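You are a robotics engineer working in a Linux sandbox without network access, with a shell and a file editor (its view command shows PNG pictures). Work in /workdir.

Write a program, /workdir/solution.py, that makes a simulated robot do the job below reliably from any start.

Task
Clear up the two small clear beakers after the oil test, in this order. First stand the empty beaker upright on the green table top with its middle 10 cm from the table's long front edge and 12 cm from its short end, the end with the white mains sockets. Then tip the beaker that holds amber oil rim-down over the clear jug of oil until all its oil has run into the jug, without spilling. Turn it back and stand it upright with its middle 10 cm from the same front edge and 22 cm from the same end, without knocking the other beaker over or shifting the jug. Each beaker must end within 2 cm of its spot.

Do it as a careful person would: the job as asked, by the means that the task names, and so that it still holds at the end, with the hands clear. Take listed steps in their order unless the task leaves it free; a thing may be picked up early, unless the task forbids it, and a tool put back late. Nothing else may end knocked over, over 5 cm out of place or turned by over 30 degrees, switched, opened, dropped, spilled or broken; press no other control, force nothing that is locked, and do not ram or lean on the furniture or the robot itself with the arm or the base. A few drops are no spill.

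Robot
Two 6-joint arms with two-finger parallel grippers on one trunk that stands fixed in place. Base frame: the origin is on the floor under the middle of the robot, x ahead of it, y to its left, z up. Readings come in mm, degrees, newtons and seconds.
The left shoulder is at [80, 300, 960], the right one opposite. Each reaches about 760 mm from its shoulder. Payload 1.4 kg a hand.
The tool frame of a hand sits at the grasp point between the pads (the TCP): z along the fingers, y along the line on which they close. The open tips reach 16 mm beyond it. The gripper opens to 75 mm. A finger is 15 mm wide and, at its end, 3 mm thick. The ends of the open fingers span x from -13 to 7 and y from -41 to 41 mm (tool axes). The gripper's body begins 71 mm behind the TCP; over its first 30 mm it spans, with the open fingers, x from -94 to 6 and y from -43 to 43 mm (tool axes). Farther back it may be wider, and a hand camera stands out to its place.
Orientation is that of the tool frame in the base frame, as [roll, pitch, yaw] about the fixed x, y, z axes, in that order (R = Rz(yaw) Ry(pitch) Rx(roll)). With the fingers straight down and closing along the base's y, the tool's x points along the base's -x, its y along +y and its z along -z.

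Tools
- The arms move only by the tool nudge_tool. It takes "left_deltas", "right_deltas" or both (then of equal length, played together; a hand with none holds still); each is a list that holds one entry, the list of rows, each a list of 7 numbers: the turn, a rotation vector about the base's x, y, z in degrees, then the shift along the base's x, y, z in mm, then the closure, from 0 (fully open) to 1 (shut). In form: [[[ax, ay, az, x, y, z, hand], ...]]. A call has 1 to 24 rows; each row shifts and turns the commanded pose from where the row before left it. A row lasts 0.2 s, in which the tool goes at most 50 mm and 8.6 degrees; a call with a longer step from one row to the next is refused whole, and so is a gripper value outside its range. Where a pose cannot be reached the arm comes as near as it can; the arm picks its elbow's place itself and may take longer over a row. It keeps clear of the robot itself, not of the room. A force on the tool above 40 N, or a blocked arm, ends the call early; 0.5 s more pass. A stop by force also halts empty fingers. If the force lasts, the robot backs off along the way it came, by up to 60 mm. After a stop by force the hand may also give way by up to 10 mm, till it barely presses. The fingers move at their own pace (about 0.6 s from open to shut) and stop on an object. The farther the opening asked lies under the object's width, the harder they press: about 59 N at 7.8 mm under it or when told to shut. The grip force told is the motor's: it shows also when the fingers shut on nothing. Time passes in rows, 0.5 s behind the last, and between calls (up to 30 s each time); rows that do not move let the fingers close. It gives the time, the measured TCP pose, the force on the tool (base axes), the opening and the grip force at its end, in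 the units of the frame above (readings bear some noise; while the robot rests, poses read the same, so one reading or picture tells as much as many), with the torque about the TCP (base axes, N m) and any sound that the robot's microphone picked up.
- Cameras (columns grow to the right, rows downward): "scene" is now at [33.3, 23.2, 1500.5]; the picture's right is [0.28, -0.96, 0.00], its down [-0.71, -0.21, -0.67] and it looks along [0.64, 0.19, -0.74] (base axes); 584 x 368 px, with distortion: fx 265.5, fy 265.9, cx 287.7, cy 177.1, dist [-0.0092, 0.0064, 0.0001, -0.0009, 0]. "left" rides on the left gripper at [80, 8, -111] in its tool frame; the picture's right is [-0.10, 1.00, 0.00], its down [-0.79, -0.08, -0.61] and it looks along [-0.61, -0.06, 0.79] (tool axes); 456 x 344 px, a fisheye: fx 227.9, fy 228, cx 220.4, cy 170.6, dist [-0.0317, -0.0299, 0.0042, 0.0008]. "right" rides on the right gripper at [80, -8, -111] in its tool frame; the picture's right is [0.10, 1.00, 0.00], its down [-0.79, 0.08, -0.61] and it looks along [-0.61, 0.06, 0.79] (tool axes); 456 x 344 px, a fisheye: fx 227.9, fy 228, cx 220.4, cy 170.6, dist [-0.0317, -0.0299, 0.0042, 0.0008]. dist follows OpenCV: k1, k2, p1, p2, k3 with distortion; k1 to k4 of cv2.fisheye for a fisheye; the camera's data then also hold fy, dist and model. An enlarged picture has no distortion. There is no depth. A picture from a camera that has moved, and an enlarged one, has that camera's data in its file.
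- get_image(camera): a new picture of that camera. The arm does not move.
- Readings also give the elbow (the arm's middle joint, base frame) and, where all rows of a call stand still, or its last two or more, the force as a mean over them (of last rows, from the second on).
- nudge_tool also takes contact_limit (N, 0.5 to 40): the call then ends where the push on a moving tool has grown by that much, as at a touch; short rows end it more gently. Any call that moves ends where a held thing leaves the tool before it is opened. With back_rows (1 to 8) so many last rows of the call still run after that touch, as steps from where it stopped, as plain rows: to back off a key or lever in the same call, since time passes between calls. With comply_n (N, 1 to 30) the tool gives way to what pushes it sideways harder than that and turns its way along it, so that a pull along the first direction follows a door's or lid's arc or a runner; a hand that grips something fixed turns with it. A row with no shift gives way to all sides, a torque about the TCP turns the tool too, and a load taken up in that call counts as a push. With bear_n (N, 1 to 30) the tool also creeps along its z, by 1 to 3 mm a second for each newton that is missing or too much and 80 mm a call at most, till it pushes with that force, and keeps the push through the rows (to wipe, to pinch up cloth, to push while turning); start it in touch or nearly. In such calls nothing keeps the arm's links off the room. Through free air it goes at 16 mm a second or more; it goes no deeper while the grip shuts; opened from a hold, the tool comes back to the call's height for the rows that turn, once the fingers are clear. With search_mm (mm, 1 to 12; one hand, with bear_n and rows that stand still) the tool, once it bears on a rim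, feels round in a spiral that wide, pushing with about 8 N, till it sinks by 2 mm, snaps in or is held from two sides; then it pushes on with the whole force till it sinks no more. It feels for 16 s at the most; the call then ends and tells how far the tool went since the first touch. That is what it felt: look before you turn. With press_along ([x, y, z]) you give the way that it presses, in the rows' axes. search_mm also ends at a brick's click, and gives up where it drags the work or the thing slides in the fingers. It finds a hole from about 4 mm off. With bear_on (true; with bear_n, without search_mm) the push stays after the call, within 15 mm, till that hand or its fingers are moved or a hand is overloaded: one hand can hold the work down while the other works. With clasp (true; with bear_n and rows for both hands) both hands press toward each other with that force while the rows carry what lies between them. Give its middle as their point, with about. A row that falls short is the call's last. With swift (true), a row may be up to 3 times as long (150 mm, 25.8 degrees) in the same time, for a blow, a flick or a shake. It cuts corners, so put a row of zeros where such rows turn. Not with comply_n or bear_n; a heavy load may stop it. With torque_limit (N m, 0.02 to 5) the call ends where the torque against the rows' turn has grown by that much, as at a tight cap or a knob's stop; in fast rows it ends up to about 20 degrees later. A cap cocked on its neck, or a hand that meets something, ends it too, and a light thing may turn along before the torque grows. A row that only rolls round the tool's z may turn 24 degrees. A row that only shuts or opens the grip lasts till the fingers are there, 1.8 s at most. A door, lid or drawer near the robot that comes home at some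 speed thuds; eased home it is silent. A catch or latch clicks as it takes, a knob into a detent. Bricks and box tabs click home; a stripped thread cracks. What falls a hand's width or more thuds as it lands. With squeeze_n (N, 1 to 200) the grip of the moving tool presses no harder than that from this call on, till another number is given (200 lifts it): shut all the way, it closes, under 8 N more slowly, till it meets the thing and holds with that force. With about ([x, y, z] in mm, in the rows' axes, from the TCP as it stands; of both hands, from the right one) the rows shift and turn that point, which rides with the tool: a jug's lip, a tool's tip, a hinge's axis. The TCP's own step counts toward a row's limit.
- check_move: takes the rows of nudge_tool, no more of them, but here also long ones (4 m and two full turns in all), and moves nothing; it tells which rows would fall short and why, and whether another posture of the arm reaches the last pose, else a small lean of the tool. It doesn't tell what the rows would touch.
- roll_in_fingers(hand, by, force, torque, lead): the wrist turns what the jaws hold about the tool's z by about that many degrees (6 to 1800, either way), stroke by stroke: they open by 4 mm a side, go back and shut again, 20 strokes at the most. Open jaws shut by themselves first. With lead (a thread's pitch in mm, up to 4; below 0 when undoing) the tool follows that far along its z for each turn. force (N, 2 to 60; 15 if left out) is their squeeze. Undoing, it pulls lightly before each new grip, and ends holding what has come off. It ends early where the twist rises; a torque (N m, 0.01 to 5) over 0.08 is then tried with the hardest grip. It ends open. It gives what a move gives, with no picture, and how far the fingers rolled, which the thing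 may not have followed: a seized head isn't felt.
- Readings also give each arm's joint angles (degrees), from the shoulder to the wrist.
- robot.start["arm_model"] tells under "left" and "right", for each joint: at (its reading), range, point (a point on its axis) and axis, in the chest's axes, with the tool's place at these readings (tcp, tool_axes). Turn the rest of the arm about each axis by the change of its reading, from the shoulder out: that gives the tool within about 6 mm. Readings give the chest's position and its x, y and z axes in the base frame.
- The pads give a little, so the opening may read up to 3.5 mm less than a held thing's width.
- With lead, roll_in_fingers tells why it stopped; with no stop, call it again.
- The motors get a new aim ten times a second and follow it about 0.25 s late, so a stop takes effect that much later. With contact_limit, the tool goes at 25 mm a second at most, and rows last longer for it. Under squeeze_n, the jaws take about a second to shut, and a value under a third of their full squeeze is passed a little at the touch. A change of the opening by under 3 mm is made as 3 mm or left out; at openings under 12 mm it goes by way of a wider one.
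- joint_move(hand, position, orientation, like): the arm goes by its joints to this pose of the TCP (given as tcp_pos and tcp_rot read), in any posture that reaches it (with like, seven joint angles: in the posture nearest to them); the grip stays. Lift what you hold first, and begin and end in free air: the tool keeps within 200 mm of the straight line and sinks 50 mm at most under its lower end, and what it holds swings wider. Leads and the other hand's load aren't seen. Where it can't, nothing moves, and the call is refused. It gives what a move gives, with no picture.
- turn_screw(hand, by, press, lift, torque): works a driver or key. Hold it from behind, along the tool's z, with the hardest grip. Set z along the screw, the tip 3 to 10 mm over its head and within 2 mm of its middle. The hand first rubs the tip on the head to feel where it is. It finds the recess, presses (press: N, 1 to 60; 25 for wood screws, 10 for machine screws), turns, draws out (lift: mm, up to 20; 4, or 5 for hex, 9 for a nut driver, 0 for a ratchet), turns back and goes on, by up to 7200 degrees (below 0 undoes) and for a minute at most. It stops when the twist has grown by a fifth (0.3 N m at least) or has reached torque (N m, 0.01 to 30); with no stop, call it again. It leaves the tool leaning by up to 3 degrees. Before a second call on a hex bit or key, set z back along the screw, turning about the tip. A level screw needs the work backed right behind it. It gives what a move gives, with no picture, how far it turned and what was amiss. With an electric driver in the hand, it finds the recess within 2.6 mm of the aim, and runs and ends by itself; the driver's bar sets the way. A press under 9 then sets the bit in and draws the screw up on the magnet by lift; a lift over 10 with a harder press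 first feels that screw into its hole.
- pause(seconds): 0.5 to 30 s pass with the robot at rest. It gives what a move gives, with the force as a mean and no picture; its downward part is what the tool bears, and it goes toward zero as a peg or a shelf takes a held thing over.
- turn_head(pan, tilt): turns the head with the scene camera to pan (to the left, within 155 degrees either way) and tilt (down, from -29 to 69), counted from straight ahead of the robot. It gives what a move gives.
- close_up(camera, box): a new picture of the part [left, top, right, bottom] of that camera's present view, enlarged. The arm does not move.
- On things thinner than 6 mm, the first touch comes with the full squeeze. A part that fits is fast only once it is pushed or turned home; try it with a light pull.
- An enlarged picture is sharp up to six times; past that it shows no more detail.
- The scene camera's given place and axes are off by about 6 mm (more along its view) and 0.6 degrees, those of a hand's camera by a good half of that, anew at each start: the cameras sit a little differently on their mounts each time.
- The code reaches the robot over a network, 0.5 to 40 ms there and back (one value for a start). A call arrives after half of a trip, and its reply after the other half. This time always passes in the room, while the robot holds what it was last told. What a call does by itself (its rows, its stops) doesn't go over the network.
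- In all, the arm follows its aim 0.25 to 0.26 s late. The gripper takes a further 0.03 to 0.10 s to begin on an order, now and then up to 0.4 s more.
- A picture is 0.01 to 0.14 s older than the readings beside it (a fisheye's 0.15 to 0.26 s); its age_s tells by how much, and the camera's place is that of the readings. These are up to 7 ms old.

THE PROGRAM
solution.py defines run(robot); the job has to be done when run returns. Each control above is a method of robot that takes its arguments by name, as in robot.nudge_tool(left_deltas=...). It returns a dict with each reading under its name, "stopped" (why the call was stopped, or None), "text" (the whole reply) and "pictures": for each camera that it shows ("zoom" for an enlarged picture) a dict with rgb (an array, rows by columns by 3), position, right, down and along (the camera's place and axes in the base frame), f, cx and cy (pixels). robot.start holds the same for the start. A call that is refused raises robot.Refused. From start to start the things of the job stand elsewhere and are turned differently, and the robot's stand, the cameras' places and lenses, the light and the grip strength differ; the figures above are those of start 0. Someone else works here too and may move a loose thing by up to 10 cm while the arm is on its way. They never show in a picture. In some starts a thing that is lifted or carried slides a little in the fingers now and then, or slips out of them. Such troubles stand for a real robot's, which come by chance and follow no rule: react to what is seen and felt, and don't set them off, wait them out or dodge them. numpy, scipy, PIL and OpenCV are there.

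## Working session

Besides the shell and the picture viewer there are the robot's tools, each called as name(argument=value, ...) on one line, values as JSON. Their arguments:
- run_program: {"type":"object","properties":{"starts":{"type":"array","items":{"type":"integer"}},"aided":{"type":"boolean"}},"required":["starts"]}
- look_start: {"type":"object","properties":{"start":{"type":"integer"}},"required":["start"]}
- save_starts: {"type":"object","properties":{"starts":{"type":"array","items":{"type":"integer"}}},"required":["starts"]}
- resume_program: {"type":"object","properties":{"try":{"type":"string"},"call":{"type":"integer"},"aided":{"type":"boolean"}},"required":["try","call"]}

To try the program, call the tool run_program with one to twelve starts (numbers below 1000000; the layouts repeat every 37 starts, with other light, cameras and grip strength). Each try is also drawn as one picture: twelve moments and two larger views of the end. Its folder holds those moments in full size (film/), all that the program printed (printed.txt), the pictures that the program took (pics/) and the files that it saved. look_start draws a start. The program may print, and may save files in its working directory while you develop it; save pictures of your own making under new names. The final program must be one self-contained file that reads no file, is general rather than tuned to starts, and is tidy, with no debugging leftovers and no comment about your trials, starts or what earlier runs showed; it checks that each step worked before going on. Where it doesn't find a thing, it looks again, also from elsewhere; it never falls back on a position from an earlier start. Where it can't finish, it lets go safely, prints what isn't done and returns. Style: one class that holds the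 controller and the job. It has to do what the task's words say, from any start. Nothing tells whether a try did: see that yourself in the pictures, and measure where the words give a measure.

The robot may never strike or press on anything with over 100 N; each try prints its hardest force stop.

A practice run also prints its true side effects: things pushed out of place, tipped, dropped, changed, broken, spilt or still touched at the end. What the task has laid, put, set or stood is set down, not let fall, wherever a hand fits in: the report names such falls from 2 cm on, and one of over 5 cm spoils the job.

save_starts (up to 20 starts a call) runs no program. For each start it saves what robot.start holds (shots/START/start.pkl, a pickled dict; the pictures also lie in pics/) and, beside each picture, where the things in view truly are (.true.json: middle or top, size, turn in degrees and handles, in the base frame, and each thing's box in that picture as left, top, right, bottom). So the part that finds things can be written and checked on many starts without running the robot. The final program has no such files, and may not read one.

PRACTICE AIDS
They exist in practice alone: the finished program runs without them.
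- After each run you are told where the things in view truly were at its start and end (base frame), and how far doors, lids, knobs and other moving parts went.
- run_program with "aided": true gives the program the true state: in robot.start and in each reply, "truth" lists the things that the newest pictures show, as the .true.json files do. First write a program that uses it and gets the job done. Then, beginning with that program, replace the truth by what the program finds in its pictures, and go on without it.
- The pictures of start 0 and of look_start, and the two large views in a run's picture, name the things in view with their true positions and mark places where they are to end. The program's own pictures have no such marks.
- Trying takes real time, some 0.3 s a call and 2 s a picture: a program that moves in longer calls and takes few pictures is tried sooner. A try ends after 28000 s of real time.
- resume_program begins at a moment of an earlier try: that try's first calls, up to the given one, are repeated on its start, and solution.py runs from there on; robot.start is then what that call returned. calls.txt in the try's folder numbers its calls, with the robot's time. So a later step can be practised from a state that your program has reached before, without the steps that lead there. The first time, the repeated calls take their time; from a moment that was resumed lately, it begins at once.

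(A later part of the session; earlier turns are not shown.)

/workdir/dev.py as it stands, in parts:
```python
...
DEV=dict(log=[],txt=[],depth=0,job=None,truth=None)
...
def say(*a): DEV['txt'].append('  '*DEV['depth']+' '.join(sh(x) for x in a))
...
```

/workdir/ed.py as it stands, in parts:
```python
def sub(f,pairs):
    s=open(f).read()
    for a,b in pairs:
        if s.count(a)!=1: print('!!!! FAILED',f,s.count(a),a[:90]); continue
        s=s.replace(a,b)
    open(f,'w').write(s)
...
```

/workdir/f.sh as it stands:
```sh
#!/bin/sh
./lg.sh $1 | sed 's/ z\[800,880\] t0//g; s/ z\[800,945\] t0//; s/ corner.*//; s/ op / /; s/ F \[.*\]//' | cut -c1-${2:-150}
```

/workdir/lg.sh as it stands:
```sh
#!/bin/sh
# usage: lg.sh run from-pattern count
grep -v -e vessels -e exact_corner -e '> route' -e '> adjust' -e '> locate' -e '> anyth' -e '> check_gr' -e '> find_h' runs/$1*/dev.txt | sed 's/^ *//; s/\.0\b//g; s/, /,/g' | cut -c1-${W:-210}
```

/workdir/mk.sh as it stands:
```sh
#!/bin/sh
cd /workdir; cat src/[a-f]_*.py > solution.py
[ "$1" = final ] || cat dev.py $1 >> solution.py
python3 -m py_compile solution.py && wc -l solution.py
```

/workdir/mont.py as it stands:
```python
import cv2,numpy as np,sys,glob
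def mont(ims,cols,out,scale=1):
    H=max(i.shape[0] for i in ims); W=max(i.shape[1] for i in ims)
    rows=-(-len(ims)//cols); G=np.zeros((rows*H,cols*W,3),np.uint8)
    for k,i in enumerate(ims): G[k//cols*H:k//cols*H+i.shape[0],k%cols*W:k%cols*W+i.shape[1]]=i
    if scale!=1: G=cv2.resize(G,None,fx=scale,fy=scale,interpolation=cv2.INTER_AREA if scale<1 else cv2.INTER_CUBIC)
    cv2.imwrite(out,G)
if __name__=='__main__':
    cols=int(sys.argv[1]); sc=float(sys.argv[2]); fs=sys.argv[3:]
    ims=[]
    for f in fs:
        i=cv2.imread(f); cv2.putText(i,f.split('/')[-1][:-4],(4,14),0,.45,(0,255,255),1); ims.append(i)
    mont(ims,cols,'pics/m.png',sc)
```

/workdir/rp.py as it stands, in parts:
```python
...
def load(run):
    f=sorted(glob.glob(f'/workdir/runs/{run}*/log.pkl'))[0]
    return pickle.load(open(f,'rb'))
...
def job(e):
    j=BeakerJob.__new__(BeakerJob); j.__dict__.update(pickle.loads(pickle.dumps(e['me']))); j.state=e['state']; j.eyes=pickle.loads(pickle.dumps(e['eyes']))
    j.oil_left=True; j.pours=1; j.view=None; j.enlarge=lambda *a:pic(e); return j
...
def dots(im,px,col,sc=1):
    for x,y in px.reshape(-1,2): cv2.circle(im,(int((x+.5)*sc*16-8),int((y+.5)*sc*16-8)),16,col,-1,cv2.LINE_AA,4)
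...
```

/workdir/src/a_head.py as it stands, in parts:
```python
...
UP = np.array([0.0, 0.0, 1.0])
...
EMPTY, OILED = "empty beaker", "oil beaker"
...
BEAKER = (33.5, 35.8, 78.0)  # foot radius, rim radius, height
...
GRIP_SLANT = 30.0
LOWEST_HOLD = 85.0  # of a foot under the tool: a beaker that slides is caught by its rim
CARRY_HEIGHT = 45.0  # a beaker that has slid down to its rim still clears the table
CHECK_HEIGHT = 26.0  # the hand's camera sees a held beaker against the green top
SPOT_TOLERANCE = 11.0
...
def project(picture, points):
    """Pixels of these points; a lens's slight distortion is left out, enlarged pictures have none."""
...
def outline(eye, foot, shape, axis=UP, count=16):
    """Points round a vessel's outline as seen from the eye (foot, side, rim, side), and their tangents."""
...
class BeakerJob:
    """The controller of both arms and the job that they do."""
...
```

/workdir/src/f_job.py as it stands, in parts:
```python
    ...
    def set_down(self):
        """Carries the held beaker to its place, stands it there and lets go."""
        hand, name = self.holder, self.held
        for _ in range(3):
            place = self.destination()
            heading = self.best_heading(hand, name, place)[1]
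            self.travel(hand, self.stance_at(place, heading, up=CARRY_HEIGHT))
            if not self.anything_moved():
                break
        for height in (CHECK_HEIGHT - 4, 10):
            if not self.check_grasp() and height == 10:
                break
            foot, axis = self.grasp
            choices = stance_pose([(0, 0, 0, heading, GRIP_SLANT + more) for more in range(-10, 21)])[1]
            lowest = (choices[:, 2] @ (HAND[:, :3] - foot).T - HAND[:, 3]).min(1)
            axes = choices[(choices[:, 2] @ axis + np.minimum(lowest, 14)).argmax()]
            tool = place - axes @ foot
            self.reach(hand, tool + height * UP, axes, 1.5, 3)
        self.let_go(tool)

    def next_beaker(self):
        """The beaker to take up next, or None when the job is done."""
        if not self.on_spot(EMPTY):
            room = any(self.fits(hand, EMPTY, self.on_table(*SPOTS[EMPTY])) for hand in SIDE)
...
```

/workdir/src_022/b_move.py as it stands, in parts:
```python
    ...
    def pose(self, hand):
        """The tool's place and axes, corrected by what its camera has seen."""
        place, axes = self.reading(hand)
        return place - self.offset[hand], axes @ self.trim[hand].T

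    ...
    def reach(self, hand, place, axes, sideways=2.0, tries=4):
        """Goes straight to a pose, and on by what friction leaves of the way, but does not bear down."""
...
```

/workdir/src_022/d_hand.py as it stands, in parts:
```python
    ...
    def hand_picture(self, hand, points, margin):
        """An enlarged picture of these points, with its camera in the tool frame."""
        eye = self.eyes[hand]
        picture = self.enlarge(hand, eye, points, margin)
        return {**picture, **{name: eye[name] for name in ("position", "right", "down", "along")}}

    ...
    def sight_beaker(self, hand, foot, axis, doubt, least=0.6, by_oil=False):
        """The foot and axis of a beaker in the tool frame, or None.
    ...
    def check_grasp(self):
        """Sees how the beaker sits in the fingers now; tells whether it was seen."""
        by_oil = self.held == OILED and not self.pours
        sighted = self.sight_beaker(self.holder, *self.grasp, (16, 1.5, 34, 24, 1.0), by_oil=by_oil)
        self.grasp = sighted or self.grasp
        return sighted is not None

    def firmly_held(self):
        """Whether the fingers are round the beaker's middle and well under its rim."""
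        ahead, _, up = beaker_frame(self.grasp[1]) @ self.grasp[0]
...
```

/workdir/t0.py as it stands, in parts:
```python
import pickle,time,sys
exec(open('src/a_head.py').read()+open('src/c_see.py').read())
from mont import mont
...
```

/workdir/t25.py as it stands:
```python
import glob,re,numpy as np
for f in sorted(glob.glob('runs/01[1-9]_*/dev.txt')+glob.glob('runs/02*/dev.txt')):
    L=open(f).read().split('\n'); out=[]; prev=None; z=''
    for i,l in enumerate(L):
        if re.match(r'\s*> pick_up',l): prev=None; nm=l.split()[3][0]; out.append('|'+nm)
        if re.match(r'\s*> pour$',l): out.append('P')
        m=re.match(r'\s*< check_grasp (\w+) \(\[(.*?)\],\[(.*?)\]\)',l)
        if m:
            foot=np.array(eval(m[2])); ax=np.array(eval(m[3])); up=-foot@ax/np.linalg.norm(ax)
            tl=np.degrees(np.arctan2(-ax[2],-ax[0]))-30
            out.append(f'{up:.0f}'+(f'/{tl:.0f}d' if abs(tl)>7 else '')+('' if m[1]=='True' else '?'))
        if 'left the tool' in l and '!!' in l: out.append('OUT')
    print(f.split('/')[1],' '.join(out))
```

```bash
cd /workdir && cat > t26.py <<'E'
from rp import *
L=load('023_start136'); ims=[]
for i in (13,15,17):
    e=L[i]; j=job(e); h=e['cam']; j.pours=0; g0=j.grasp if i<17 else job(L[15]).grasp
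    j.grasp=g0; ok=j.check_grasp(); p=j.hand_picture(h,None,0); im=p['rgb'][...,::-1].copy()
    dots(im,project(p,outline(p['position'],g0[0],BEAKER,g0[1],14)[0]),(255,0,0))
    dots(im,project(p,outline(p['position'],j.grasp[0],BEAKER,j.grasp[1],14)[0]),(0,0,255))
    ims.append(im[::-1,::-1]); print(ok,j.grasp)
mont(ims,3,'/workdir/pics/m.png',1.0)
E
python3 t26.py
```

```text
True (array([46.4, -0.3, 25.3]), array([-0.9, -0. , -0.5]))
True (array([16.7, -0.4,  6.9]), array([-0.8, -0. , -0.5]))
False (array([46.4, -0.3, 25.3]), array([-0.9, -0. , -0.5]))
```

View /workdir/pics/m.png

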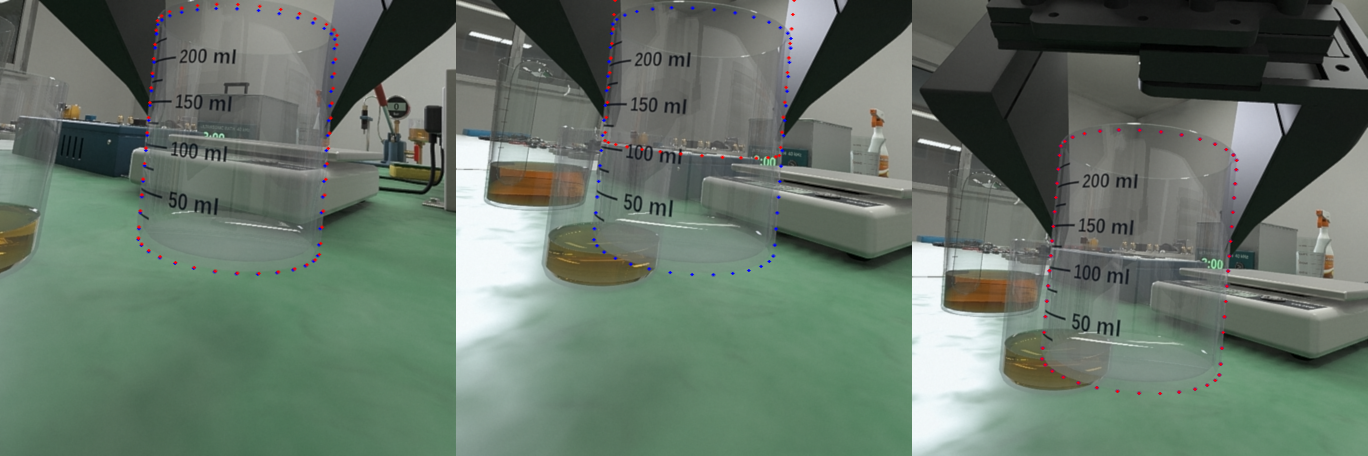

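```bash
cd /workdir && python3 - <<'E'
from ed import sub
import glob
f=glob.glob('src/d_*.py')[0]
sub(f,[('''        """Sees how the beaker sits in the fingers now; tells whether it was seen."""
        by_oil = self.held == OILED and not self.pours
        sighted = self.sight_beaker(self.holder, *self.grasp, (16, 1.5, 34, 24, 1.0), by_oil=by_oil)
        self.grasp = sighted or self.grasp
        return sighted is not None
''','''        """Sees how the beaker sits in the fingers now; tells whether it was seen."""
        by_oil = self.held == OILED and not self.pours
        sighted = self.sight_beaker(self.holder, *self.grasp, (16, 1.5, 34, 24, 1.0), by_oil=by_oil)
        if sighted is None or -sighted[0] @ sighted[1] < HIGHEST_HOLD:
            return False
        self.grasp = sighted
        return True
''')])
sub('src/a_head.py',[("LOWEST_HOLD = 85.0  # of a foot under the tool: a beaker that slides is caught by its rim\n",
"LOWEST_HOLD = 85.0  # of a foot under the tool: a beaker that slides is caught by its rim\nHIGHEST_HOLD = 41.0  # an edge above that lies behind the beaker, which does not slide upward\n")])
sub('src/f_job.py',[('''            self.reach(hand, tool + height * UP, axes, 1.5, 3)
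''','''            try:
                self.reach(hand, tool + height * UP, axes, 1.5, 3)
            except self.Setback:
                self.grasp = foot - 12 * axis, axis  # it may hang lower than it seemed
                raise
''')])
E
./mk.sh; python3 t26.py; sed -n '/def set_down/,/def next_beaker/p' src/f_job.py
```

```text
1105 solution.py
True (array([46.4, -0.3, 25.3]), array([-0.9, -0. , -0.5]))
False (array([46.4, -0.3, 25.3]), array([-0.9, -0. , -0.5]))
False (array([46.4, -0.3, 25.3]), array([-0.9, -0. , -0.5]))
    def set_down(self):
        """Carries the held beaker to its place, stands it there and lets go."""
        hand, name = self.holder, self.held
        for _ in range(3):
            place = self.destination()
            heading = self.best_heading(hand, name, place)[1]
            self.travel(hand, self.stance_at(place, heading, up=CARRY_HEIGHT))
            if not self.anything_moved():
                break
        for height in (CHECK_HEIGHT - 4, 10):
            if not self.check_grasp() and height == 10:
                break
            foot, axis = self.grasp
            choices = stance_pose([(0, 0, 0, heading, GRIP_SLANT + more) for more in range(-10, 21)])[1]
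            lowest = (choices[:, 2] @ (HAND[:, :3] - foot).T - HAND[:, 3]).min(1)
            axes = choices[(choices[:, 2] @ axis + np.minimum(lowest, 14)).argmax()]
            tool = place - axes @ foot
            try:
                self.reach(hand, tool + height * UP, axes, 1.5, 3)
            except self.Setback:
                self.grasp = foot - 12 * axis, axis  # it may hang lower than it seemed
                raise
        self.let_go(tool)

    def next_beaker(self):
```

run_program(starts=[136,143,144,145,146,147,148,149,150,151,152,153], aided=true)

```text
start 136: the program ran to its end; ended at 160 s after 107 calls; force stops 0; side effects: none; picture: runs/024_start136/film.png
truly, at the start (base frame, mm): graduated beaker middle [500.0, -211.0, 840.0], turned -90.0 degrees; green table top top [450.0, 50.0, 800.0], turned -90.0 degrees; spray beaker middle [445.0, -107.0, 840.0], turned -72.0 degrees; oil jug middle [459.0, 83.0, 872.0], turned -123.0 degrees; tare key middle [638.0, -146.0, 842.0], slid to -0.0 (shut 0.0, open 2.0); socket latch button middle [700.0, 285.0, 883.0], slid to -0.0 (shut 0.0, open 4.0); test key middle [708.0, 161.0, 863.0], slid to -0.0 (shut 0.0, open 2.0); power key middle [708.0, 106.0, 863.0], slid to -0.0 (shut 0.0, open 2.0); parts scale middle [722.0, -100.0, 829.0], turned -90.0 degrees; ohm key middle [757.0, 132.0, 863.0], slid to -0.0 (shut 0.0, open 2.0)
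truly, at the end (base frame, mm): graduated beaker middle [426.0, -199.0, 840.0], turned -76.0 degrees; green table top top [450.0, 50.0, 800.0], turned -90.0 degrees; spray beaker middle [430.0, -102.0, 840.0], turned -64.0 degrees; oil jug middle [459.0, 83.0, 872.0], turned -123.0 degrees
truly, parts that move: tare key slides from 0 (shut) to 2 (open) mm: -0 at the start, -0 to -0 on the way, -0 at the end; socket latch button slides from 0 (shut) to 4 (open) mm: -0 at the start, -0 to -0 on the way, -0 at the end; test key slides from 0 (shut) to 2 (open) mm: -0 at the start, -0 to -0 on the way, -0 at the end; power key slides from 0 (shut) to 2 (open) mm: -0 at the start, -0 to -0 on the way, -0 at the end; ohm key slides from 0 (shut) to 2 (open) mm: -0 at the start, -0 to -0 on the way, -0 at the end
Done: the oil is poured and both beakers stand on their spots.

start 143: the program ran to its end; ended at 308 s after 221 calls; force stops 0; side effects: none; picture: runs/024_start143/film.png
truly, at the start (base frame, mm): graduated beaker middle [532.0, -35.0, 840.0], turned -70.0 degrees; green table top top [530.0, -35.0, 800.0], turned -135.0 degrees; spray beaker middle [611.0, 88.0, 840.0], turned -135.0 degrees; oil jug middle [755.0, 198.0, 872.0], turned 37.0 degrees; tare key middle [525.0, -307.0, 842.0], slid to -0.0 (shut 0.0, open 2.0); parts scale middle [616.0, -334.0, 829.0], turned -135.0 degrees; power key middle [752.0, -178.0, 863.0], slid to -0.0 (shut 0.0, open 2.0); lead tester cord middle [751.0, -460.0, 812.0]; lead tester plug middle [680.0, -607.0, 910.0], turned 135.0 degrees; ohm key middle [805.0, -194.0, 863.0], slid to -0.0 (shut 0.0, open 2.0); test key middle [791.0, -139.0, 863.0], slid to -0.0 (shut 0.0, open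 2.0)
truly, at the end (base frame, mm): graduated beaker middle [339.0, -200.0, 840.0], turned -113.0 degrees; green table top top [530.0, -35.0, 800.0], turned -135.0 degrees; spray beaker middle [410.0, -129.0, 840.0], turned 157.0 degrees; oil jug middle [756.0, 198.0, 872.0], turned 37.0 degrees; tare key middle [525.0, -307.0, 842.0], slid to -0.0 (shut 0.0, open 2.0)
truly, parts that move: tare key slides from 0 (shut) to 2 (open) mm: -0 at the start, -0 to -0 on the way, -0 at the end; power key slides from 0 (shut) to 2 (open) mm: -0 at the start, -0 to -0 on the way, -0 at the end; ohm key slides from 0 (shut) to 2 (open) mm: -0 at the start, -0 to -0 on the way, -0 at the end; test key slides from 0 (shut) to 2 (open) mm: -0 at the start, -0 to -0 on the way, -0 at the end; socket latch button slides from 0 (shut) to 4 (open) mm: -0 at the start, -0 to -0 on the way, -0 at the end
Setback: the left arm did not follow its path.
Done: the oil is poured and both beakers stand on their spots.

start 144: the program ran to its end; ended at 187 s after 124 calls; force stops 0; side effects: none; picture: runs/024_start144/film.png
truly, at the start (base frame, mm): graduated beaker middle [448.0, -174.0, 840.0], turned 131.0 degrees; green table top top [450.0, 0.0, 800.0], turned -90.0 degrees; spray beaker middle [406.0, -31.0, 840.0], turned -90.0 degrees; oil jug middle [465.0, 198.0, 872.0], turned -16.0 degrees; tare key middle [638.0, -196.0, 842.0], slid to -0.0 (shut 0.0, open 2.0); socket latch button middle [700.0, 235.0, 883.0], slid to -0.0 (shut 0.0, open 4.0); parts scale middle [722.0, -150.0, 829.0], turned -90.0 degrees; test key middle [708.0, 111.0, 863.0], slid to -0.0 (shut 0.0, open 2.0)
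truly, at the end (base frame, mm): graduated beaker middle [431.0, -254.0, 840.0], turned 44.0 degrees; green table top top [450.0, 0.0, 800.0], turned -90.0 degrees; spray beaker middle [432.0, -148.0, 840.0], turned -112.0 degrees; oil jug middle [465.0, 198.0, 872.0], turned -16.0 degrees
truly, parts that move: tare key slides from 0 (shut) to 2 (open) mm: -0 at the start, -0 to -0 on the way, -0 at the end; socket latch button slides from 0 (shut) to 4 (open) mm: -0 at the start, -0 to -0 on the way, -0 at the end; test key slides from 0 (shut) to 2 (open) mm: -0 at the start, -0 to -0 on the way, -0 at the end; power key slides from 0 (shut) to 2 (open) mm: -0 at the start, -0 to -0 on the way, -0 at the end; ohm key slides from 0 (shut) to 2 (open) mm: -0 at the start, -0 to -0 on the way, -0 at the end
Setback: the hand's camera does not show the empty beaker where it should be.
Done: the oil is poured and both beakers stand on their spots.

start 145: the program ran to its end; ended at 240 s after 178 calls; force stops 0; side effects: none; picture: runs/024_start145/film.png
truly, at the start (base frame, mm): graduated beaker middle [608.0, -57.0, 840.0], turned -60.0 degrees; green table top top [600.0, -50.0, 800.0], turned -90.0 degrees; spray beaker middle [554.0, 98.0, 840.0], turned 39.0 degrees; oil jug middle [601.0, 254.0, 872.0], turned 12.0 degrees; tare key middle [788.0, -246.0, 842.0], slid to -0.0 (shut 0.0, open 2.0)
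truly, at the end (base frame, mm): graduated beaker middle [581.0, -300.0, 840.0], turned -59.0 degrees; green table top top [600.0, -50.0, 800.0], turned -90.0 degrees; spray beaker middle [580.0, -204.0, 840.0], turned -38.0 degrees; oil jug middle [601.0, 254.0, 872.0], turned 12.0 degrees
truly, parts that move: tare key slides from 0 (shut) to 2 (open) mm: -0 at the start, -0 to -0 on the way, -0 at the end; power key slides from 0 (shut) to 2 (open) mm: -0 at the start, -0 to -0 on the way, -0 at the end; test key slides from 0 (shut) to 2 (open) mm: -0 at the start, -0 to -0 on the way, -0 at the end; socket latch button slides from 0 (shut) to 4 (open) mm: -0 at the start, -0 to -0 on the way, -0 at the end; ohm key slides from 0 (shut) to 2 (open) mm: -0 at the start, -0 to -0 on the way, -0 at the end
Setback: the hand's camera does not show the empty beaker where it should be.
Done: the oil is poured and both beakers stand on their spots.

start 146: the program ran to its end; ended at 171 s after 117 calls; force stops 0; side effects: none; picture: runs/024_start146/film.png
truly, at the start (base frame, mm): graduated beaker middle [538.0, -33.0, 840.0], turned 99.0 degrees; green table top top [500.0, 50.0, 800.0], turned -90.0 degrees; spray beaker middle [462.0, 74.0, 840.0], turned -99.0 degrees; oil jug middle [504.0, 233.0, 872.0], turned 129.0 degrees; tare key middle [688.0, -146.0, 842.0], slid to -0.0 (shut 0.0, open 2.0); parts scale middle [772.0, -100.0, 829.0], turned -90.0 degrees; socket latch button middle [750.0, 285.0, 883.0], slid to -0.0 (shut 0.0, open 4.0)
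truly, at the end (base frame, mm): graduated beaker middle [476.0, -205.0, 840.0], turned 44.0 degrees; green table top top [500.0, 50.0, 800.0], turned -90.0 degrees; spray beaker middle [479.0, -107.0, 840.0], turned -177.0 degrees; oil jug middle [504.0, 233.0, 872.0], turned 129.0 degrees
truly, parts that move: tare key slides from 0 (shut) to 2 (open) mm: -0 at the start, -0 to -0 on the way, -0 at the end; socket latch button slides from 0 (shut) to 4 (open) mm: -0 at the start, -0 to -0 on the way, -0 at the end; power key slides from 0 (shut) to 2 (open) mm: -0 at the start, -0 to -0 on the way, -0 at the end; test key slides from 0 (shut) to 2 (open) mm: -0 at the start, -0 to -0 on the way, -0 at the end; ohm key slides from 0 (shut) to 2 (open) mm: -0 at the start, -0 to -0 on the way, -0 at the end
Done: the oil is poured and both beakers stand on their spots.

start 147: the program ran to its end; ended at 168 s after 112 calls; force stops 0; side effects: none; picture: runs/024_start147/film.png
truly, at the start (base frame, mm): graduated beaker middle [509.0, -110.0, 840.0], turned 28.0 degrees; green table top top [450.0, 100.0, 800.0], turned -90.0 degrees; spray beaker middle [462.0, 72.0, 840.0], turned 88.0 degrees; oil jug middle [485.0, 238.0, 872.0], turned 37.0 degrees; tare key middle [638.0, -96.0, 842.0], slid to -0.0 (shut 0.0, open 2.0); socket latch button middle [700.0, 335.0, 883.0], slid to -0.0 (shut 0.0, open 4.0); test key middle [708.0, 211.0, 863.0], slid to -0.0 (shut 0.0, open 2.0); parts scale middle [722.0, -50.0, 829.0], turned -90.0 degrees; power key middle [708.0, 156.0, 863.0], slid to -0.0 (shut 0.0, open 2.0)
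truly, at the end (base frame, mm): graduated beaker middle [430.0, -149.0, 840.0], turned -2.0 degrees; green table top top [450.0, 100.0, 800.0], turned -90.0 degrees; spray beaker middle [424.0, -51.0, 840.0], turned 5.0 degrees; oil jug middle [485.0, 238.0, 872.0], turned 37.0 degrees
truly, parts that move: tare key slides from 0 (shut) to 2 (open) mm: -0 at the start, -0 to -0 on the way, -0 at the end; socket latch button slides from 0 (shut) to 4 (open) mm: -0 at the start, -0 to -0 on the way, -0 at the end; test key slides from 0 (shut) to 2 (open) mm: -0 at the start, -0 to -0 on the way, -0 at the end; power key slides from 0 (shut) to 2 (open) mm: -0 at the start, -0 to -0 on the way, -0 at the end; ohm key slides from 0 (shut) to 2 (open) mm: -0 at the start, -0 to -0 on the way, -0 at the end
Done: the oil is poured and both beakers stand on their spots.

start 148: the program ran to its end; ended at 165 s after 109 calls; force stops 0; side effects: none; picture: runs/024_start148/film.png
truly, at the start (base frame, mm): graduated beaker middle [519.0, 4.0, 840.0], turned -49.0 degrees; green table top top [500.0, 50.0, 800.0], turned -90.0 degrees; spray beaker middle [447.0, 114.0, 840.0], turned 157.0 degrees; oil jug middle [510.0, 357.0, 872.0], turned -61.0 degrees; tare key middle [688.0, -146.0, 842.0], slid to -0.0 (shut 0.0, open 2.0); parts scale middle [772.0, -100.0, 829.0], turned -90.0 degrees; socket latch button middle [750.0, 285.0, 883.0], slid to -0.0 (shut 0.0, open 4.0)
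truly, at the end (base frame, mm): graduated beaker middle [486.0, -201.0, 840.0], turned -95.0 degrees; green table top top [500.0, 50.0, 800.0], turned -90.0 degrees; spray beaker middle [474.0, -97.0, 840.0], turned 136.0 degrees; oil jug middle [510.0, 357.0, 872.0], turned -61.0 degrees
truly, parts that move: tare key slides from 0 (shut) to 2 (open) mm: -0 at the start, -0 to -0 on the way, -0 at the end; socket latch button slides from 0 (shut) to 4 (open) mm: -0 at the start, -0 to -0 on the way, -0 at the end; power key slides from 0 (shut) to 2 (open) mm: -0 at the start, -0 to -0 on the way, -0 at the end; test key slides from 0 (shut) to 2 (open) mm: -0 at the start, -0 to -0 on the way, -0 at the end; ohm key slides from 0 (shut) to 2 (open) mm: -0 at the start, -0 to -0 on the way, -0 at the end
Done: the oil is poured and both beakers stand on their spots.

start 149: the program ran to its end; ended at 183 s after 126 calls; force stops 0; side effects: none; picture: runs/024_start149/film.png
truly, at the start (base frame, mm): graduated beaker middle [494.0, -32.0, 840.0], turned 56.0 degrees; green table top top [500.0, -50.0, 800.0], turned -90.0 degrees; spray beaker middle [460.0, 99.0, 840.0], turned -73.0 degrees; oil jug middle [504.0, 253.0, 872.0], turned -160.0 degrees; tare key middle [688.0, -246.0, 842.0], slid to -0.0 (shut 0.0, open 2.0); parts scale middle [772.0, -200.0, 829.0], turned -90.0 degrees
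truly, at the end (base frame, mm): graduated beaker middle [486.0, -305.0, 840.0], turned 7.0 degrees; green table top top [500.0, -50.0, 800.0], turned -90.0 degrees; spray beaker middle [471.0, -207.0, 840.0], turned -157.0 degrees; oil jug middle [504.0, 253.0, 872.0], turned -160.0 degrees
truly, parts that move: tare key slides from 0 (shut) to 2 (open) mm: -0 at the start, -0 to -0 on the way, -0 at the end; power key slides from 0 (shut) to 2 (open) mm: -0 at the start, -0 to -0 on the way, -0 at the end; test key slides from 0 (shut) to 2 (open) mm: -0 at the start, -0 to -0 on the way, -0 at the end; ohm key slides from 0 (shut) to 2 (open) mm: -0 at the start, -0 to -0 on the way, -0 at the end; socket latch button slides from 0 (shut) to 4 (open) mm: -0 at the start, -0 to -0 on the way, -0 at the end
Done: the oil is poured and both beakers stand on their spots.

start 150: the program ran to its end; ended at 171 s after 115 calls; force stops 0; side effects: none; picture: runs/024_start150/film.png
truly, at the start (base frame, mm): graduated beaker middle [531.0, -128.0, 840.0], turned 130.0 degrees; green table top top [500.0, 50.0, 800.0], turned -90.0 degrees; spray beaker middle [483.0, -8.0, 840.0], turned -8.0 degrees; oil jug middle [505.0, 245.0, 872.0], turned 138.0 degrees; tare key middle [688.0, -146.0, 842.0], slid to -0.0 (shut 0.0, open 2.0); parts scale middle [772.0, -100.0, 829.0], turned -90.0 degrees; socket latch button middle [750.0, 285.0, 883.0], slid to -0.0 (shut 0.0, open 4.0)
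truly, at the end (base frame, mm): graduated beaker middle [476.0, -206.0, 840.0], turned 89.0 degrees; green table top top [500.0, 50.0, 800.0], turned -90.0 degrees; spray beaker middle [482.0, -108.0, 840.0], turned -71.0 degrees; oil jug middle [505.0, 245.0, 872.0], turned 139.0 degrees
truly, parts that move: tare key slides from 0 (shut) to 2 (open) mm: -0 at the start, -0 to -0 on the way, -0 at the end; socket latch button slides from 0 (shut) to 4 (open) mm: -0 at the start, -0 to -0 on the way, -0 at the end; power key slides from 0 (shut) to 2 (open) mm: -0 at the start, -0 to -0 on the way, -0 at the end; test key slides from 0 (shut) to 2 (open) mm: -0 at the start, -0 to -0 on the way, -0 at the end; ohm key slides from 0 (shut) to 2 (open) mm: -0 at the start, -0 to -0 on the way, -0 at the end
Done: the oil is poured and both beakers stand on their spots.

start 151: the program ran to its end; ended at 187 s after 127 calls; force stops 0; side effects: none; picture: runs/024_start151/film.png
truly, at the start (base frame, mm): graduated beaker middle [453.0, -139.0, 840.0], turned 175.0 degrees; spray beaker middle [532.0, 61.0, 840.0], turned -142.0 degrees; oil jug middle [680.0, 142.0, 872.0], turned 33.0 degrees; tare key middle [595.0, -165.0, 842.0], slid to -0.0 (shut 0.0, open 2.0); parts scale middle [687.0, -192.0, 829.0], turned -135.0 degrees; lead tester plug middle [751.0, -465.0, 910.0], turned 135.0 degrees; lead tester cord middle [822.0, -318.0, 812.0]
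truly, at the end (base frame, mm): graduated beaker middle [409.0, -59.0, 840.0], turned 173.0 degrees; green table top top [601.0, 106.0, 800.0], turned -135.0 degrees; spray beaker middle [472.0, 10.0, 840.0], turned 138.0 degrees; oil jug middle [680.0, 142.0, 872.0], turned 33.0 degrees
truly, parts that move: tare key slides from 0 (shut) to 2 (open) mm: -0 at the start, -0 to -0 on the way, -0 at the end; power key slides from 0 (shut) to 2 (open) mm: -0 at the start, -0 to -0 on the way, -0 at the end; ohm key slides from 0 (shut) to 2 (open) mm: -0 at the start, -0 to -0 on the way, -0 at the end; test key slides from 0 (shut) to 2 (open) mm: -0 at the start, -0 to -0 on the way, -0 at the end; socket latch button slides from 0 (shut) to 4 (open) mm: -0 at the start, -0 to -0 on the way, -0 at the end
Setback: the hand's camera does not show the empty beaker where it should be.
Done: the oil is poured and both beakers stand on their spots.

start 152: the program ran to its end; ended at 163 s after 108 calls; force stops 0; side effects: none; picture: runs/024_start152/film.png
truly, at the start (base frame, mm): graduated beaker middle [493.0, 25.0, 840.0], turned 59.0 degrees; green table top top [500.0, 50.0, 800.0], turned -90.0 degrees; spray beaker middle [468.0, 188.0, 840.0], turned 177.0 degrees; oil jug middle [502.0, 352.0, 872.0], turned 163.0 degrees; tare key middle [688.0, -146.0, 842.0], slid to -0.0 (shut 0.0, open 2.0); parts scale middle [772.0, -100.0, 829.0], turned -90.0 degrees; socket latch button middle [750.0, 285.0, 883.0], slid to -0.0 (shut 0.0, open 4.0)
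truly, at the end (base frame, mm): graduated beaker middle [483.0, -212.0, 840.0], turned 32.0 degrees; green table top top [500.0, 50.0, 800.0], turned -90.0 degrees; spray beaker middle [479.0, -115.0, 840.0], turned 96.0 degrees; oil jug middle [502.0, 352.0, 872.0], turned 163.0 degrees
truly, parts that move: tare key slides from 0 (shut) to 2 (open) mm: -0 at the start, -0 to -0 on the way, -0 at the end; socket latch button slides from 0 (shut) to 4 (open) mm: -0 at the start, -0 to -0 on the way, -0 at the end; power key slides from 0 (shut) to 2 (open) mm: -0 at the start, -0 to -0 on the way, -0 at the end; test key slides from 0 (shut) to 2 (open) mm: -0 at the start, -0 to -0 on the way, -0 at the end; ohm key slides from 0 (shut) to 2 (open) mm: -0 at the start, -0 to -0 on the way, -0 at the end
Done: the oil is poured and both beakers stand on their spots.

start 153: the program ran to its end; ended at 239 s after 174 calls; force stops 0; side effects: none; picture: runs/024_start153/film.png
truly, at the start (base frame, mm): graduated beaker middle [486.0, 48.0, 840.0], turned 94.0 degrees; green table top top [500.0, 50.0, 800.0], turned -90.0 degrees; spray beaker middle [458.0, 227.0, 840.0], turned 11.0 degrees; oil jug middle [500.0, 361.0, 872.0], turned 178.0 degrees; tare key middle [688.0, -146.0, 842.0], slid to -0.0 (shut 0.0, open 2.0); parts scale middle [772.0, -100.0, 829.0], turned -90.0 degrees; socket latch button middle [750.0, 285.0, 883.0], slid to -0.0 (shut 0.0, open 4.0)
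truly, at the end (base frame, mm): graduated beaker middle [485.0, -200.0, 840.0], turned 94.0 degrees; green table top top [500.0, 50.0, 800.0], turned -90.0 degrees; spray beaker middle [475.0, -99.0, 840.0], turned -78.0 degrees; oil jug middle [500.0, 361.0, 872.0], turned 178.0 degrees
truly, parts that move: tare key slides from 0 (shut) to 2 (open) mm: -0 at the start, -0 to -0 on the way, -0 at the end; socket latch button slides from 0 (shut) to 4 (open) mm: -0 at the start, -0 to -0 on the way, -0 at the end; power key slides from 0 (shut) to 2 (open) mm: -0 at the start, -0 to -0 on the way, -0 at the end; test key slides from 0 (shut) to 2 (open) mm: -0 at the start, -0 to -0 on the way, -0 at the end; ohm key slides from 0 (shut) to 2 (open) mm: -0 at the start, -0 to -0 on the way, -0 at the end
Setback: the hand's camera does not show the empty beaker where it should be.
Done: the oil is poured and both beakers stand on their spots.
```

```bash
cd /workdir && ./f.sh 024_start143 200 > /tmp/a.txt; n=$(grep -n "did not follow" /tmp/a.txt | head -1 | cut -d: -f1); sed -n "$((n-38)),$((n+30))p" /tmp/a.txt; python3 t25.py | grep -E "^02[34]"
```

```text
023_start134 |e |e 55 50 53 |o 52 52 P 54 55
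023_start135 |e 51 51 51 |o |o 55 57 P 57? 58
023_start136 |e 53 18 18? 12 12 14 13
023_start137 |e |e 53 53? 53 |o 50 70/11d 69/13d P 71/11d 71/11d
023_start138 |e 52 52? 52 |e 51 51? 50 |o 51 49 P 50 47/8d
023_start139 |e 53 54 54 |o 51 49 P 49? 51
023_start140 |e 50 50 51 |o 53 53 P 53 53
023_start141 |e 54 54 55 |o 55 51 P 47 48
023_start142 |e 51 51 51 |o 54 54 P 53 53
023_start90 |e 52 54 53 |o 66 56 56 P 56? 59
023_start94 |e 52 54 53 |o 54 52 P 52? 52/8d
023_start97 |e 53 55 53 |o 51 52 P 51 49
024_start136 |e 54 54? 55 |o 53 52 P 54 54
024_start143 |e 53 53? 54 |o 53 52 P 43 44 |o 52 52 49/8d 50/8d |o 53 54 P 51 53
024_start144 |e |e 54 54 54 |o 54 52 P 52? 54
024_start145 |e |e 52 52 53 |o 51 50 P 53 52 |o 54 54 55
024_start146 |e 51 55 55 |o 50 68 67 P 67 68
024_start147 |e 53 53 53 |o 55 56 P 56? 55
024_start148 |e 53 54 54 |o 64 64? P 80/10d 80/11d
024_start149 |e 55 55? 56 |o 52 52 P 52? 54
024_start150 |e 52 52? 53 |o 53 53 P 53? 53
024_start151 |e |e 52 52 52 |o 50 49 P 49? 48/10d
024_start152 |e 53 53 55 |o 50 50 P 50? 52
024_start153 |e |e 51 48 48 |e 53 52 52 |o 54 51 P 53 53sed: invalid option -- '3'
Usage: sed [OPTION]... {script-only-if-no-other-script} [input-file]...

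  -n, --quiet, --silent
                 suppress automatic printing of pattern space
      --debug
                 annotate program execution
  -e script, --expression=script
                 add the script to the commands to be executed
  -f script-file, --file=script-file
                 add the contents of script-file to the commands to be executed
  --follow-symlinks
                 follow symlinks when processing in place
  -i[SUFFIX], --in-place[=SUFFIX]
                 edit files in place (makes backup if SUFFIX supplied)
  -l N, --line-length=N
                 specify the desired line-wrap length for the 'l' command
  --posix
                 disable all GNU extensions.
  -E, -r, --regexp-extended
                 use extended regular expressions in the script
                 (for portability use POSIX -E).
  -s, --separate
                 consider files as separate rather than as a single,
                 continuous long stream.
      --sandbox
                 operate in sandbox mode (disable e/r/w commands).
  -u, --unbuffered
                 load minimal amounts of data from the input files and flush
                 the output buffers more often
  -z, --null-data
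                 separate lines by NUL characters
      --help     display this help and exit
      --version  output version information and exit

If no -e, --expression, -f, or --file option is given, then the first
non-option argument is taken as the sed script to interpret.  All
remaining arguments are names of input files; if no input files are
specified, then the standard input is read.

GNU sed home page: <https://www.gnu.org/software/sed/>.
General help using GNU software: <https://www.gnu.org/gethelp/>.
```

```bash
cd /workdir && n=$(grep -n "^> pour$" /tmp/a.txt | head -1 | cut -d: -f1); sed -n "$((n-22)),$((n+50))p" /tmp/a.txt; grep -n "> pour$\|RAISE" /tmp/a.txt
```

```text
. l 3 [11.9,-4.6,0.1] -> [592,93.3,856.6] 75.00 t 80.50
# 25 left G[339,-200] S[611,88] O[755,198]
< locate_hand None [-5.6,-0.1,2.2] trim [0.4,-1.2,-0.6] 0.9s
. l 3 [20.7,-9.1,-1.4] -> [610.8,85.4,855.7] 75.00 t 82.50
. l 6 [0,0,0] -> [611.4,84.4,856] 69.40 t 84.40
. l 4 [-0.6,1,25.7] -> [605.7,86.8,858.5] 69.40 t 85.70
. l 3 [5.1,-1.4,23.2] -> [610,85.6,882.4] 69.40 t 86.80
# 26 left G[339,-200] S[609,88] z[825,906] t1 O[755,198]
< check_grasp True ([45.6,-0.6,27.6],[-0.86,0,-0.51]) 0.3s
> line_up
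# 27 scene G[339,-200] S[609,88] z[825,906] t1 O[755,198]
< anything_moved False j[758,187][689.5,115.5] o[618.3,84.3][517.9,90.1] e[343.8,-205.1][119.3,102.3]
> pour_plans left ([45.6,-0.6,27.6],[-0.86,0,-0.51])
< pour_plans 13.6/115 14.1/115
< route [617.7,85.3,898,-25,30.6] [619.7,163.9,898,-3,30] [619.7,163.9,1021.6,-3,30] [619.7,163.9,1021.6,-3,30] [619.7,163.9,1021.6,-3,30]
. l 16 [-3.6,82.6,124.1] -> [609.9,162.7,1006] 69.40 t 92.10
. l 3 [2.1,1.5,17.9] -> [612.5,164.5,1030.7] 69.40 t 93.20
# 28 left G[339,-200] S[611,164] z[973,1055] t1 O[755,198]
< check_grasp True ([45.2,0.1,25.2],[-0.84,0,-0.54]) 0.3s
# 29 scene G[339,-200] S[611,164] z[974,1055] t1 O[755,198]
< anything_moved False j[758,187][689.5,115.5] o[618.3,84.3][517.9,90.1] e[343.8,-205.1][119.3,102.3]
< line_up (<(24,3)>,<(24,3,3)>)  2.0s
> pour
. l 16 [78.6,-22.7,1.9] -> [688.1,143.9,1022.4] 68.40 t 97.70
!! None ['left hand out of reach,approached as far as the arm can: row 1 (row 1: the arm is stretched; short by 12 mm and 2 degrees)']
. l 2 [3,-2.1,10.2] -> [688.1,144,1022.3] 68.20 t 98.40
. l 2 [3,-2.2,10.3] -> [690,142.7,1046.5] 68.20 t 99.30
# 30 scene G[339,-200] S[684,136] z[979,1091] t44 O[755,198]
< anything_moved False j[758,187][689.5,115.5] o[618.3,84.3][517.9,90.1] e[343.8,-205.1][119.3,102.3]
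!! None ['left hand out of reach,approached as far as the arm can: row 6 (row 6: the arm is stretched; short by 6 mm and 2 degrees)']
. l 22 [36.6,7.9,-40.5] -> [708.4,139.7,1025.3] 67.90 t 101.50
. l 16 [-96.4,24.5,-1.4] -> [614.7,165.8,1012.9] 67.90 t 105.20
> line_up
# 31 scene G[339,-200] S[610,168] z[965,1047] t1 O[755,198]
< anything_moved False j[758,187][689.5,115.5] o[618.3,84.3][517.9,90.1] e[343.8,-205.1][119.3,102.3]
> pour_plans left ([45.2,0.1,25.2],[-0.84,0,-0.54])
< pour_plans
> set_down
< route [622.4,165.5,1010.7,-3.5,32.9] [622.4,165.5,1010.7,-3.5,32.9] [622.4,165.5,898,-3.5,32.9] [562.9,15.3,898,-30,30] [562.9,15.3,898,-30,30]
. l 18 [-56.8,-148.6,-123.6] -> [555.8,21.4,895.2] 67.90 t 110.80
# 32 scene G[339,-200] S[553,27] z[846,929] t2 O[755,198]
< anything_moved False j[758,187][689.5,115.5] o[618.3,84.3][517.9,90.1] e[343.8,-205.1][119.3,102.3]
# 33 left G[339,-200] S[553,27] z[846,929] t2 O[755,198]
< check_grasp True ([38.2,-0.2,20.7],[-0.85,0,-0.53]) 0.3s
. l 4 [1.8,-7,-27.6] -> [557.9,12.3,871] 67.90 t 112.90
. l 2 [-0.3,2.1,-3.4] -> [558.1,12.3,868.7] 67.90 t 113.80
. l 2 [-0.5,2.1,-1.1] -> [558.1,13.9,867.6] 67.90 t 114.80
# 34 left G[339,-200] S[555,18] z[821,902] t1 O[755,198]
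< check_grasp True ([37.9,0.8,23],[-0.86,0,-0.52]) 0.3s
. l 2 [-3.5,1,-11.1] -> [555.1,15.4,859.2] 67.90 t 116.00
> touch_down left [562.3,14.7,844.3]
. l 2 [-0.2,-0.2,-4] -> [554.2,15.7,854.4] 67.90 t 116.90
. l 2 [0.2,-0.3,-4] -> [554.3,14.7,849.7] 67.90 t 117.80
. l 2 [0.1,0.1,-4] -> [555,15.2,846.8] 67.90 t 118.80
. l 2 [-0.2,-0.1,-4] -> [556.1,14,846.6] 67.90 t 119.70
. l 2 [-0.6,0.4,-4] -> [557.2,13.2,847.1] 67.90 t 120.60
. l 2 [-1,0.7,-4] -> [558,12.5,847.4] 67.90 t 121.50
. l 2 [0,0,10.3] -> [558.2,12.8,848.1] 67.90 t 122.40
. l 6 [0,0,0] -> [556.3,14.2,845.4] 75.00 t 124.10
> park left
. l 10 [-83.1,48.3,60] -> [474.5,61,905.6] 75.00 t 126.60
< route [482.2,60.7,1010,-30.1,30.1] [341.1,360.4,1010,45,40] [341.1,360.4,1040,45,40] [200,560,1040,60,50] [200,560,1040,60,50]
. l 13 [-95.2,214.7,108.8] -> [381.3,271.3,1013] 75.00 t 129.90
. l 13 [-180.3,282.9,30] -> [193.9,558.8,1039.6] 75.00 t 133.00
> park right
> survey
# 35 scene G[339,-200] S[556,17] O[755,198]
# 36 scene G[339,-200] S[556,17] O[755,198]
# 37 scene G[339,-200] S[556,17] O[755,198]
# 38 scene G[339,-200] S[556,17] O[755,198]
< find_handle None 38.00[37] 0.0s
< survey None j[757.9,187][689.5,115.5] e[343.8,-205.1][119.3,102.1] o[563.7,14.5][430.1,101.1]
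> best_hand oil beaker
126:> pour
320:> pour
```

View /workdir/runs/024_start143/film.png

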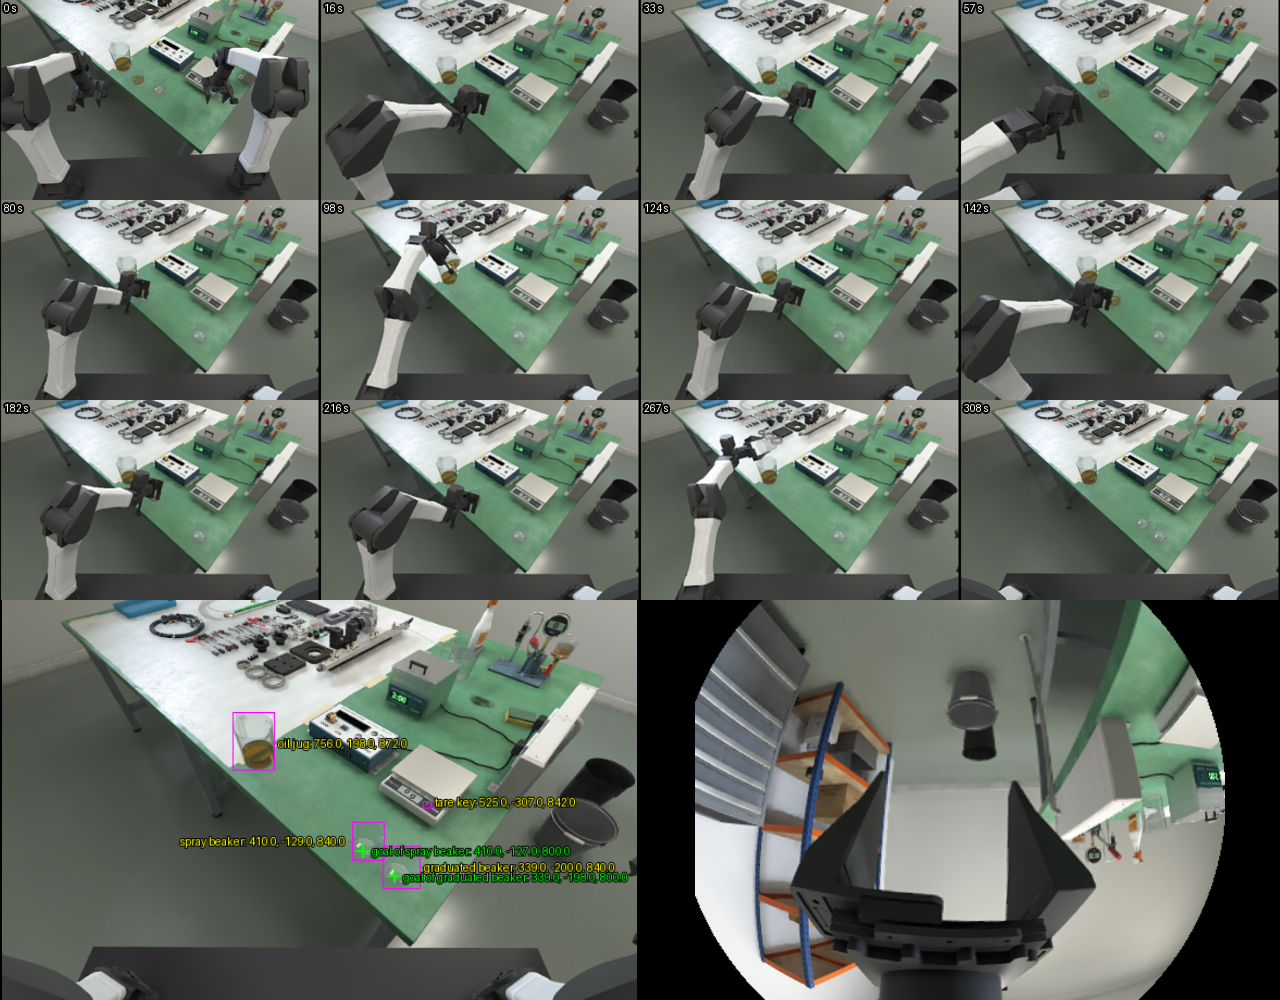

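```bash
cd /workdir && cat > drop.py <<'E'

_nudge=BeakerJob.nudge
DEV['dropped']=set()
def nudge(s,hand,rows):
    rows=np.array(rows); key=(s.held,s.oil_left)
    low=hand==s.holder and s.pose(hand)[0][2]<915 and len(rows)>9 and np.linalg.norm(rows[:,3:5].sum(0))>60 and rows[:,5].sum()<35
    if low and key not in DEV['dropped'] and key!=(OILED,True):
        DEV['dropped'].add(key); k=len(rows)//2; say('DROP',key); print('TEST DROP',key)
        r=[[*map(float,row),1.0 if i<k-2 else 0.0] for i,row in enumerate(rows[:k+2])]
        s.state=s.robot.nudge_tool(**{hand+'_deltas':[r]}); s.lead[hand]=np.zeros(3)
        return _nudge(s,hand,np.zeros((4,6)))
    return _nudge(s,hand,rows)
BeakerJob.nudge=nudge
E
./mk.sh drop.py
```

```text
1118 solution.py
```

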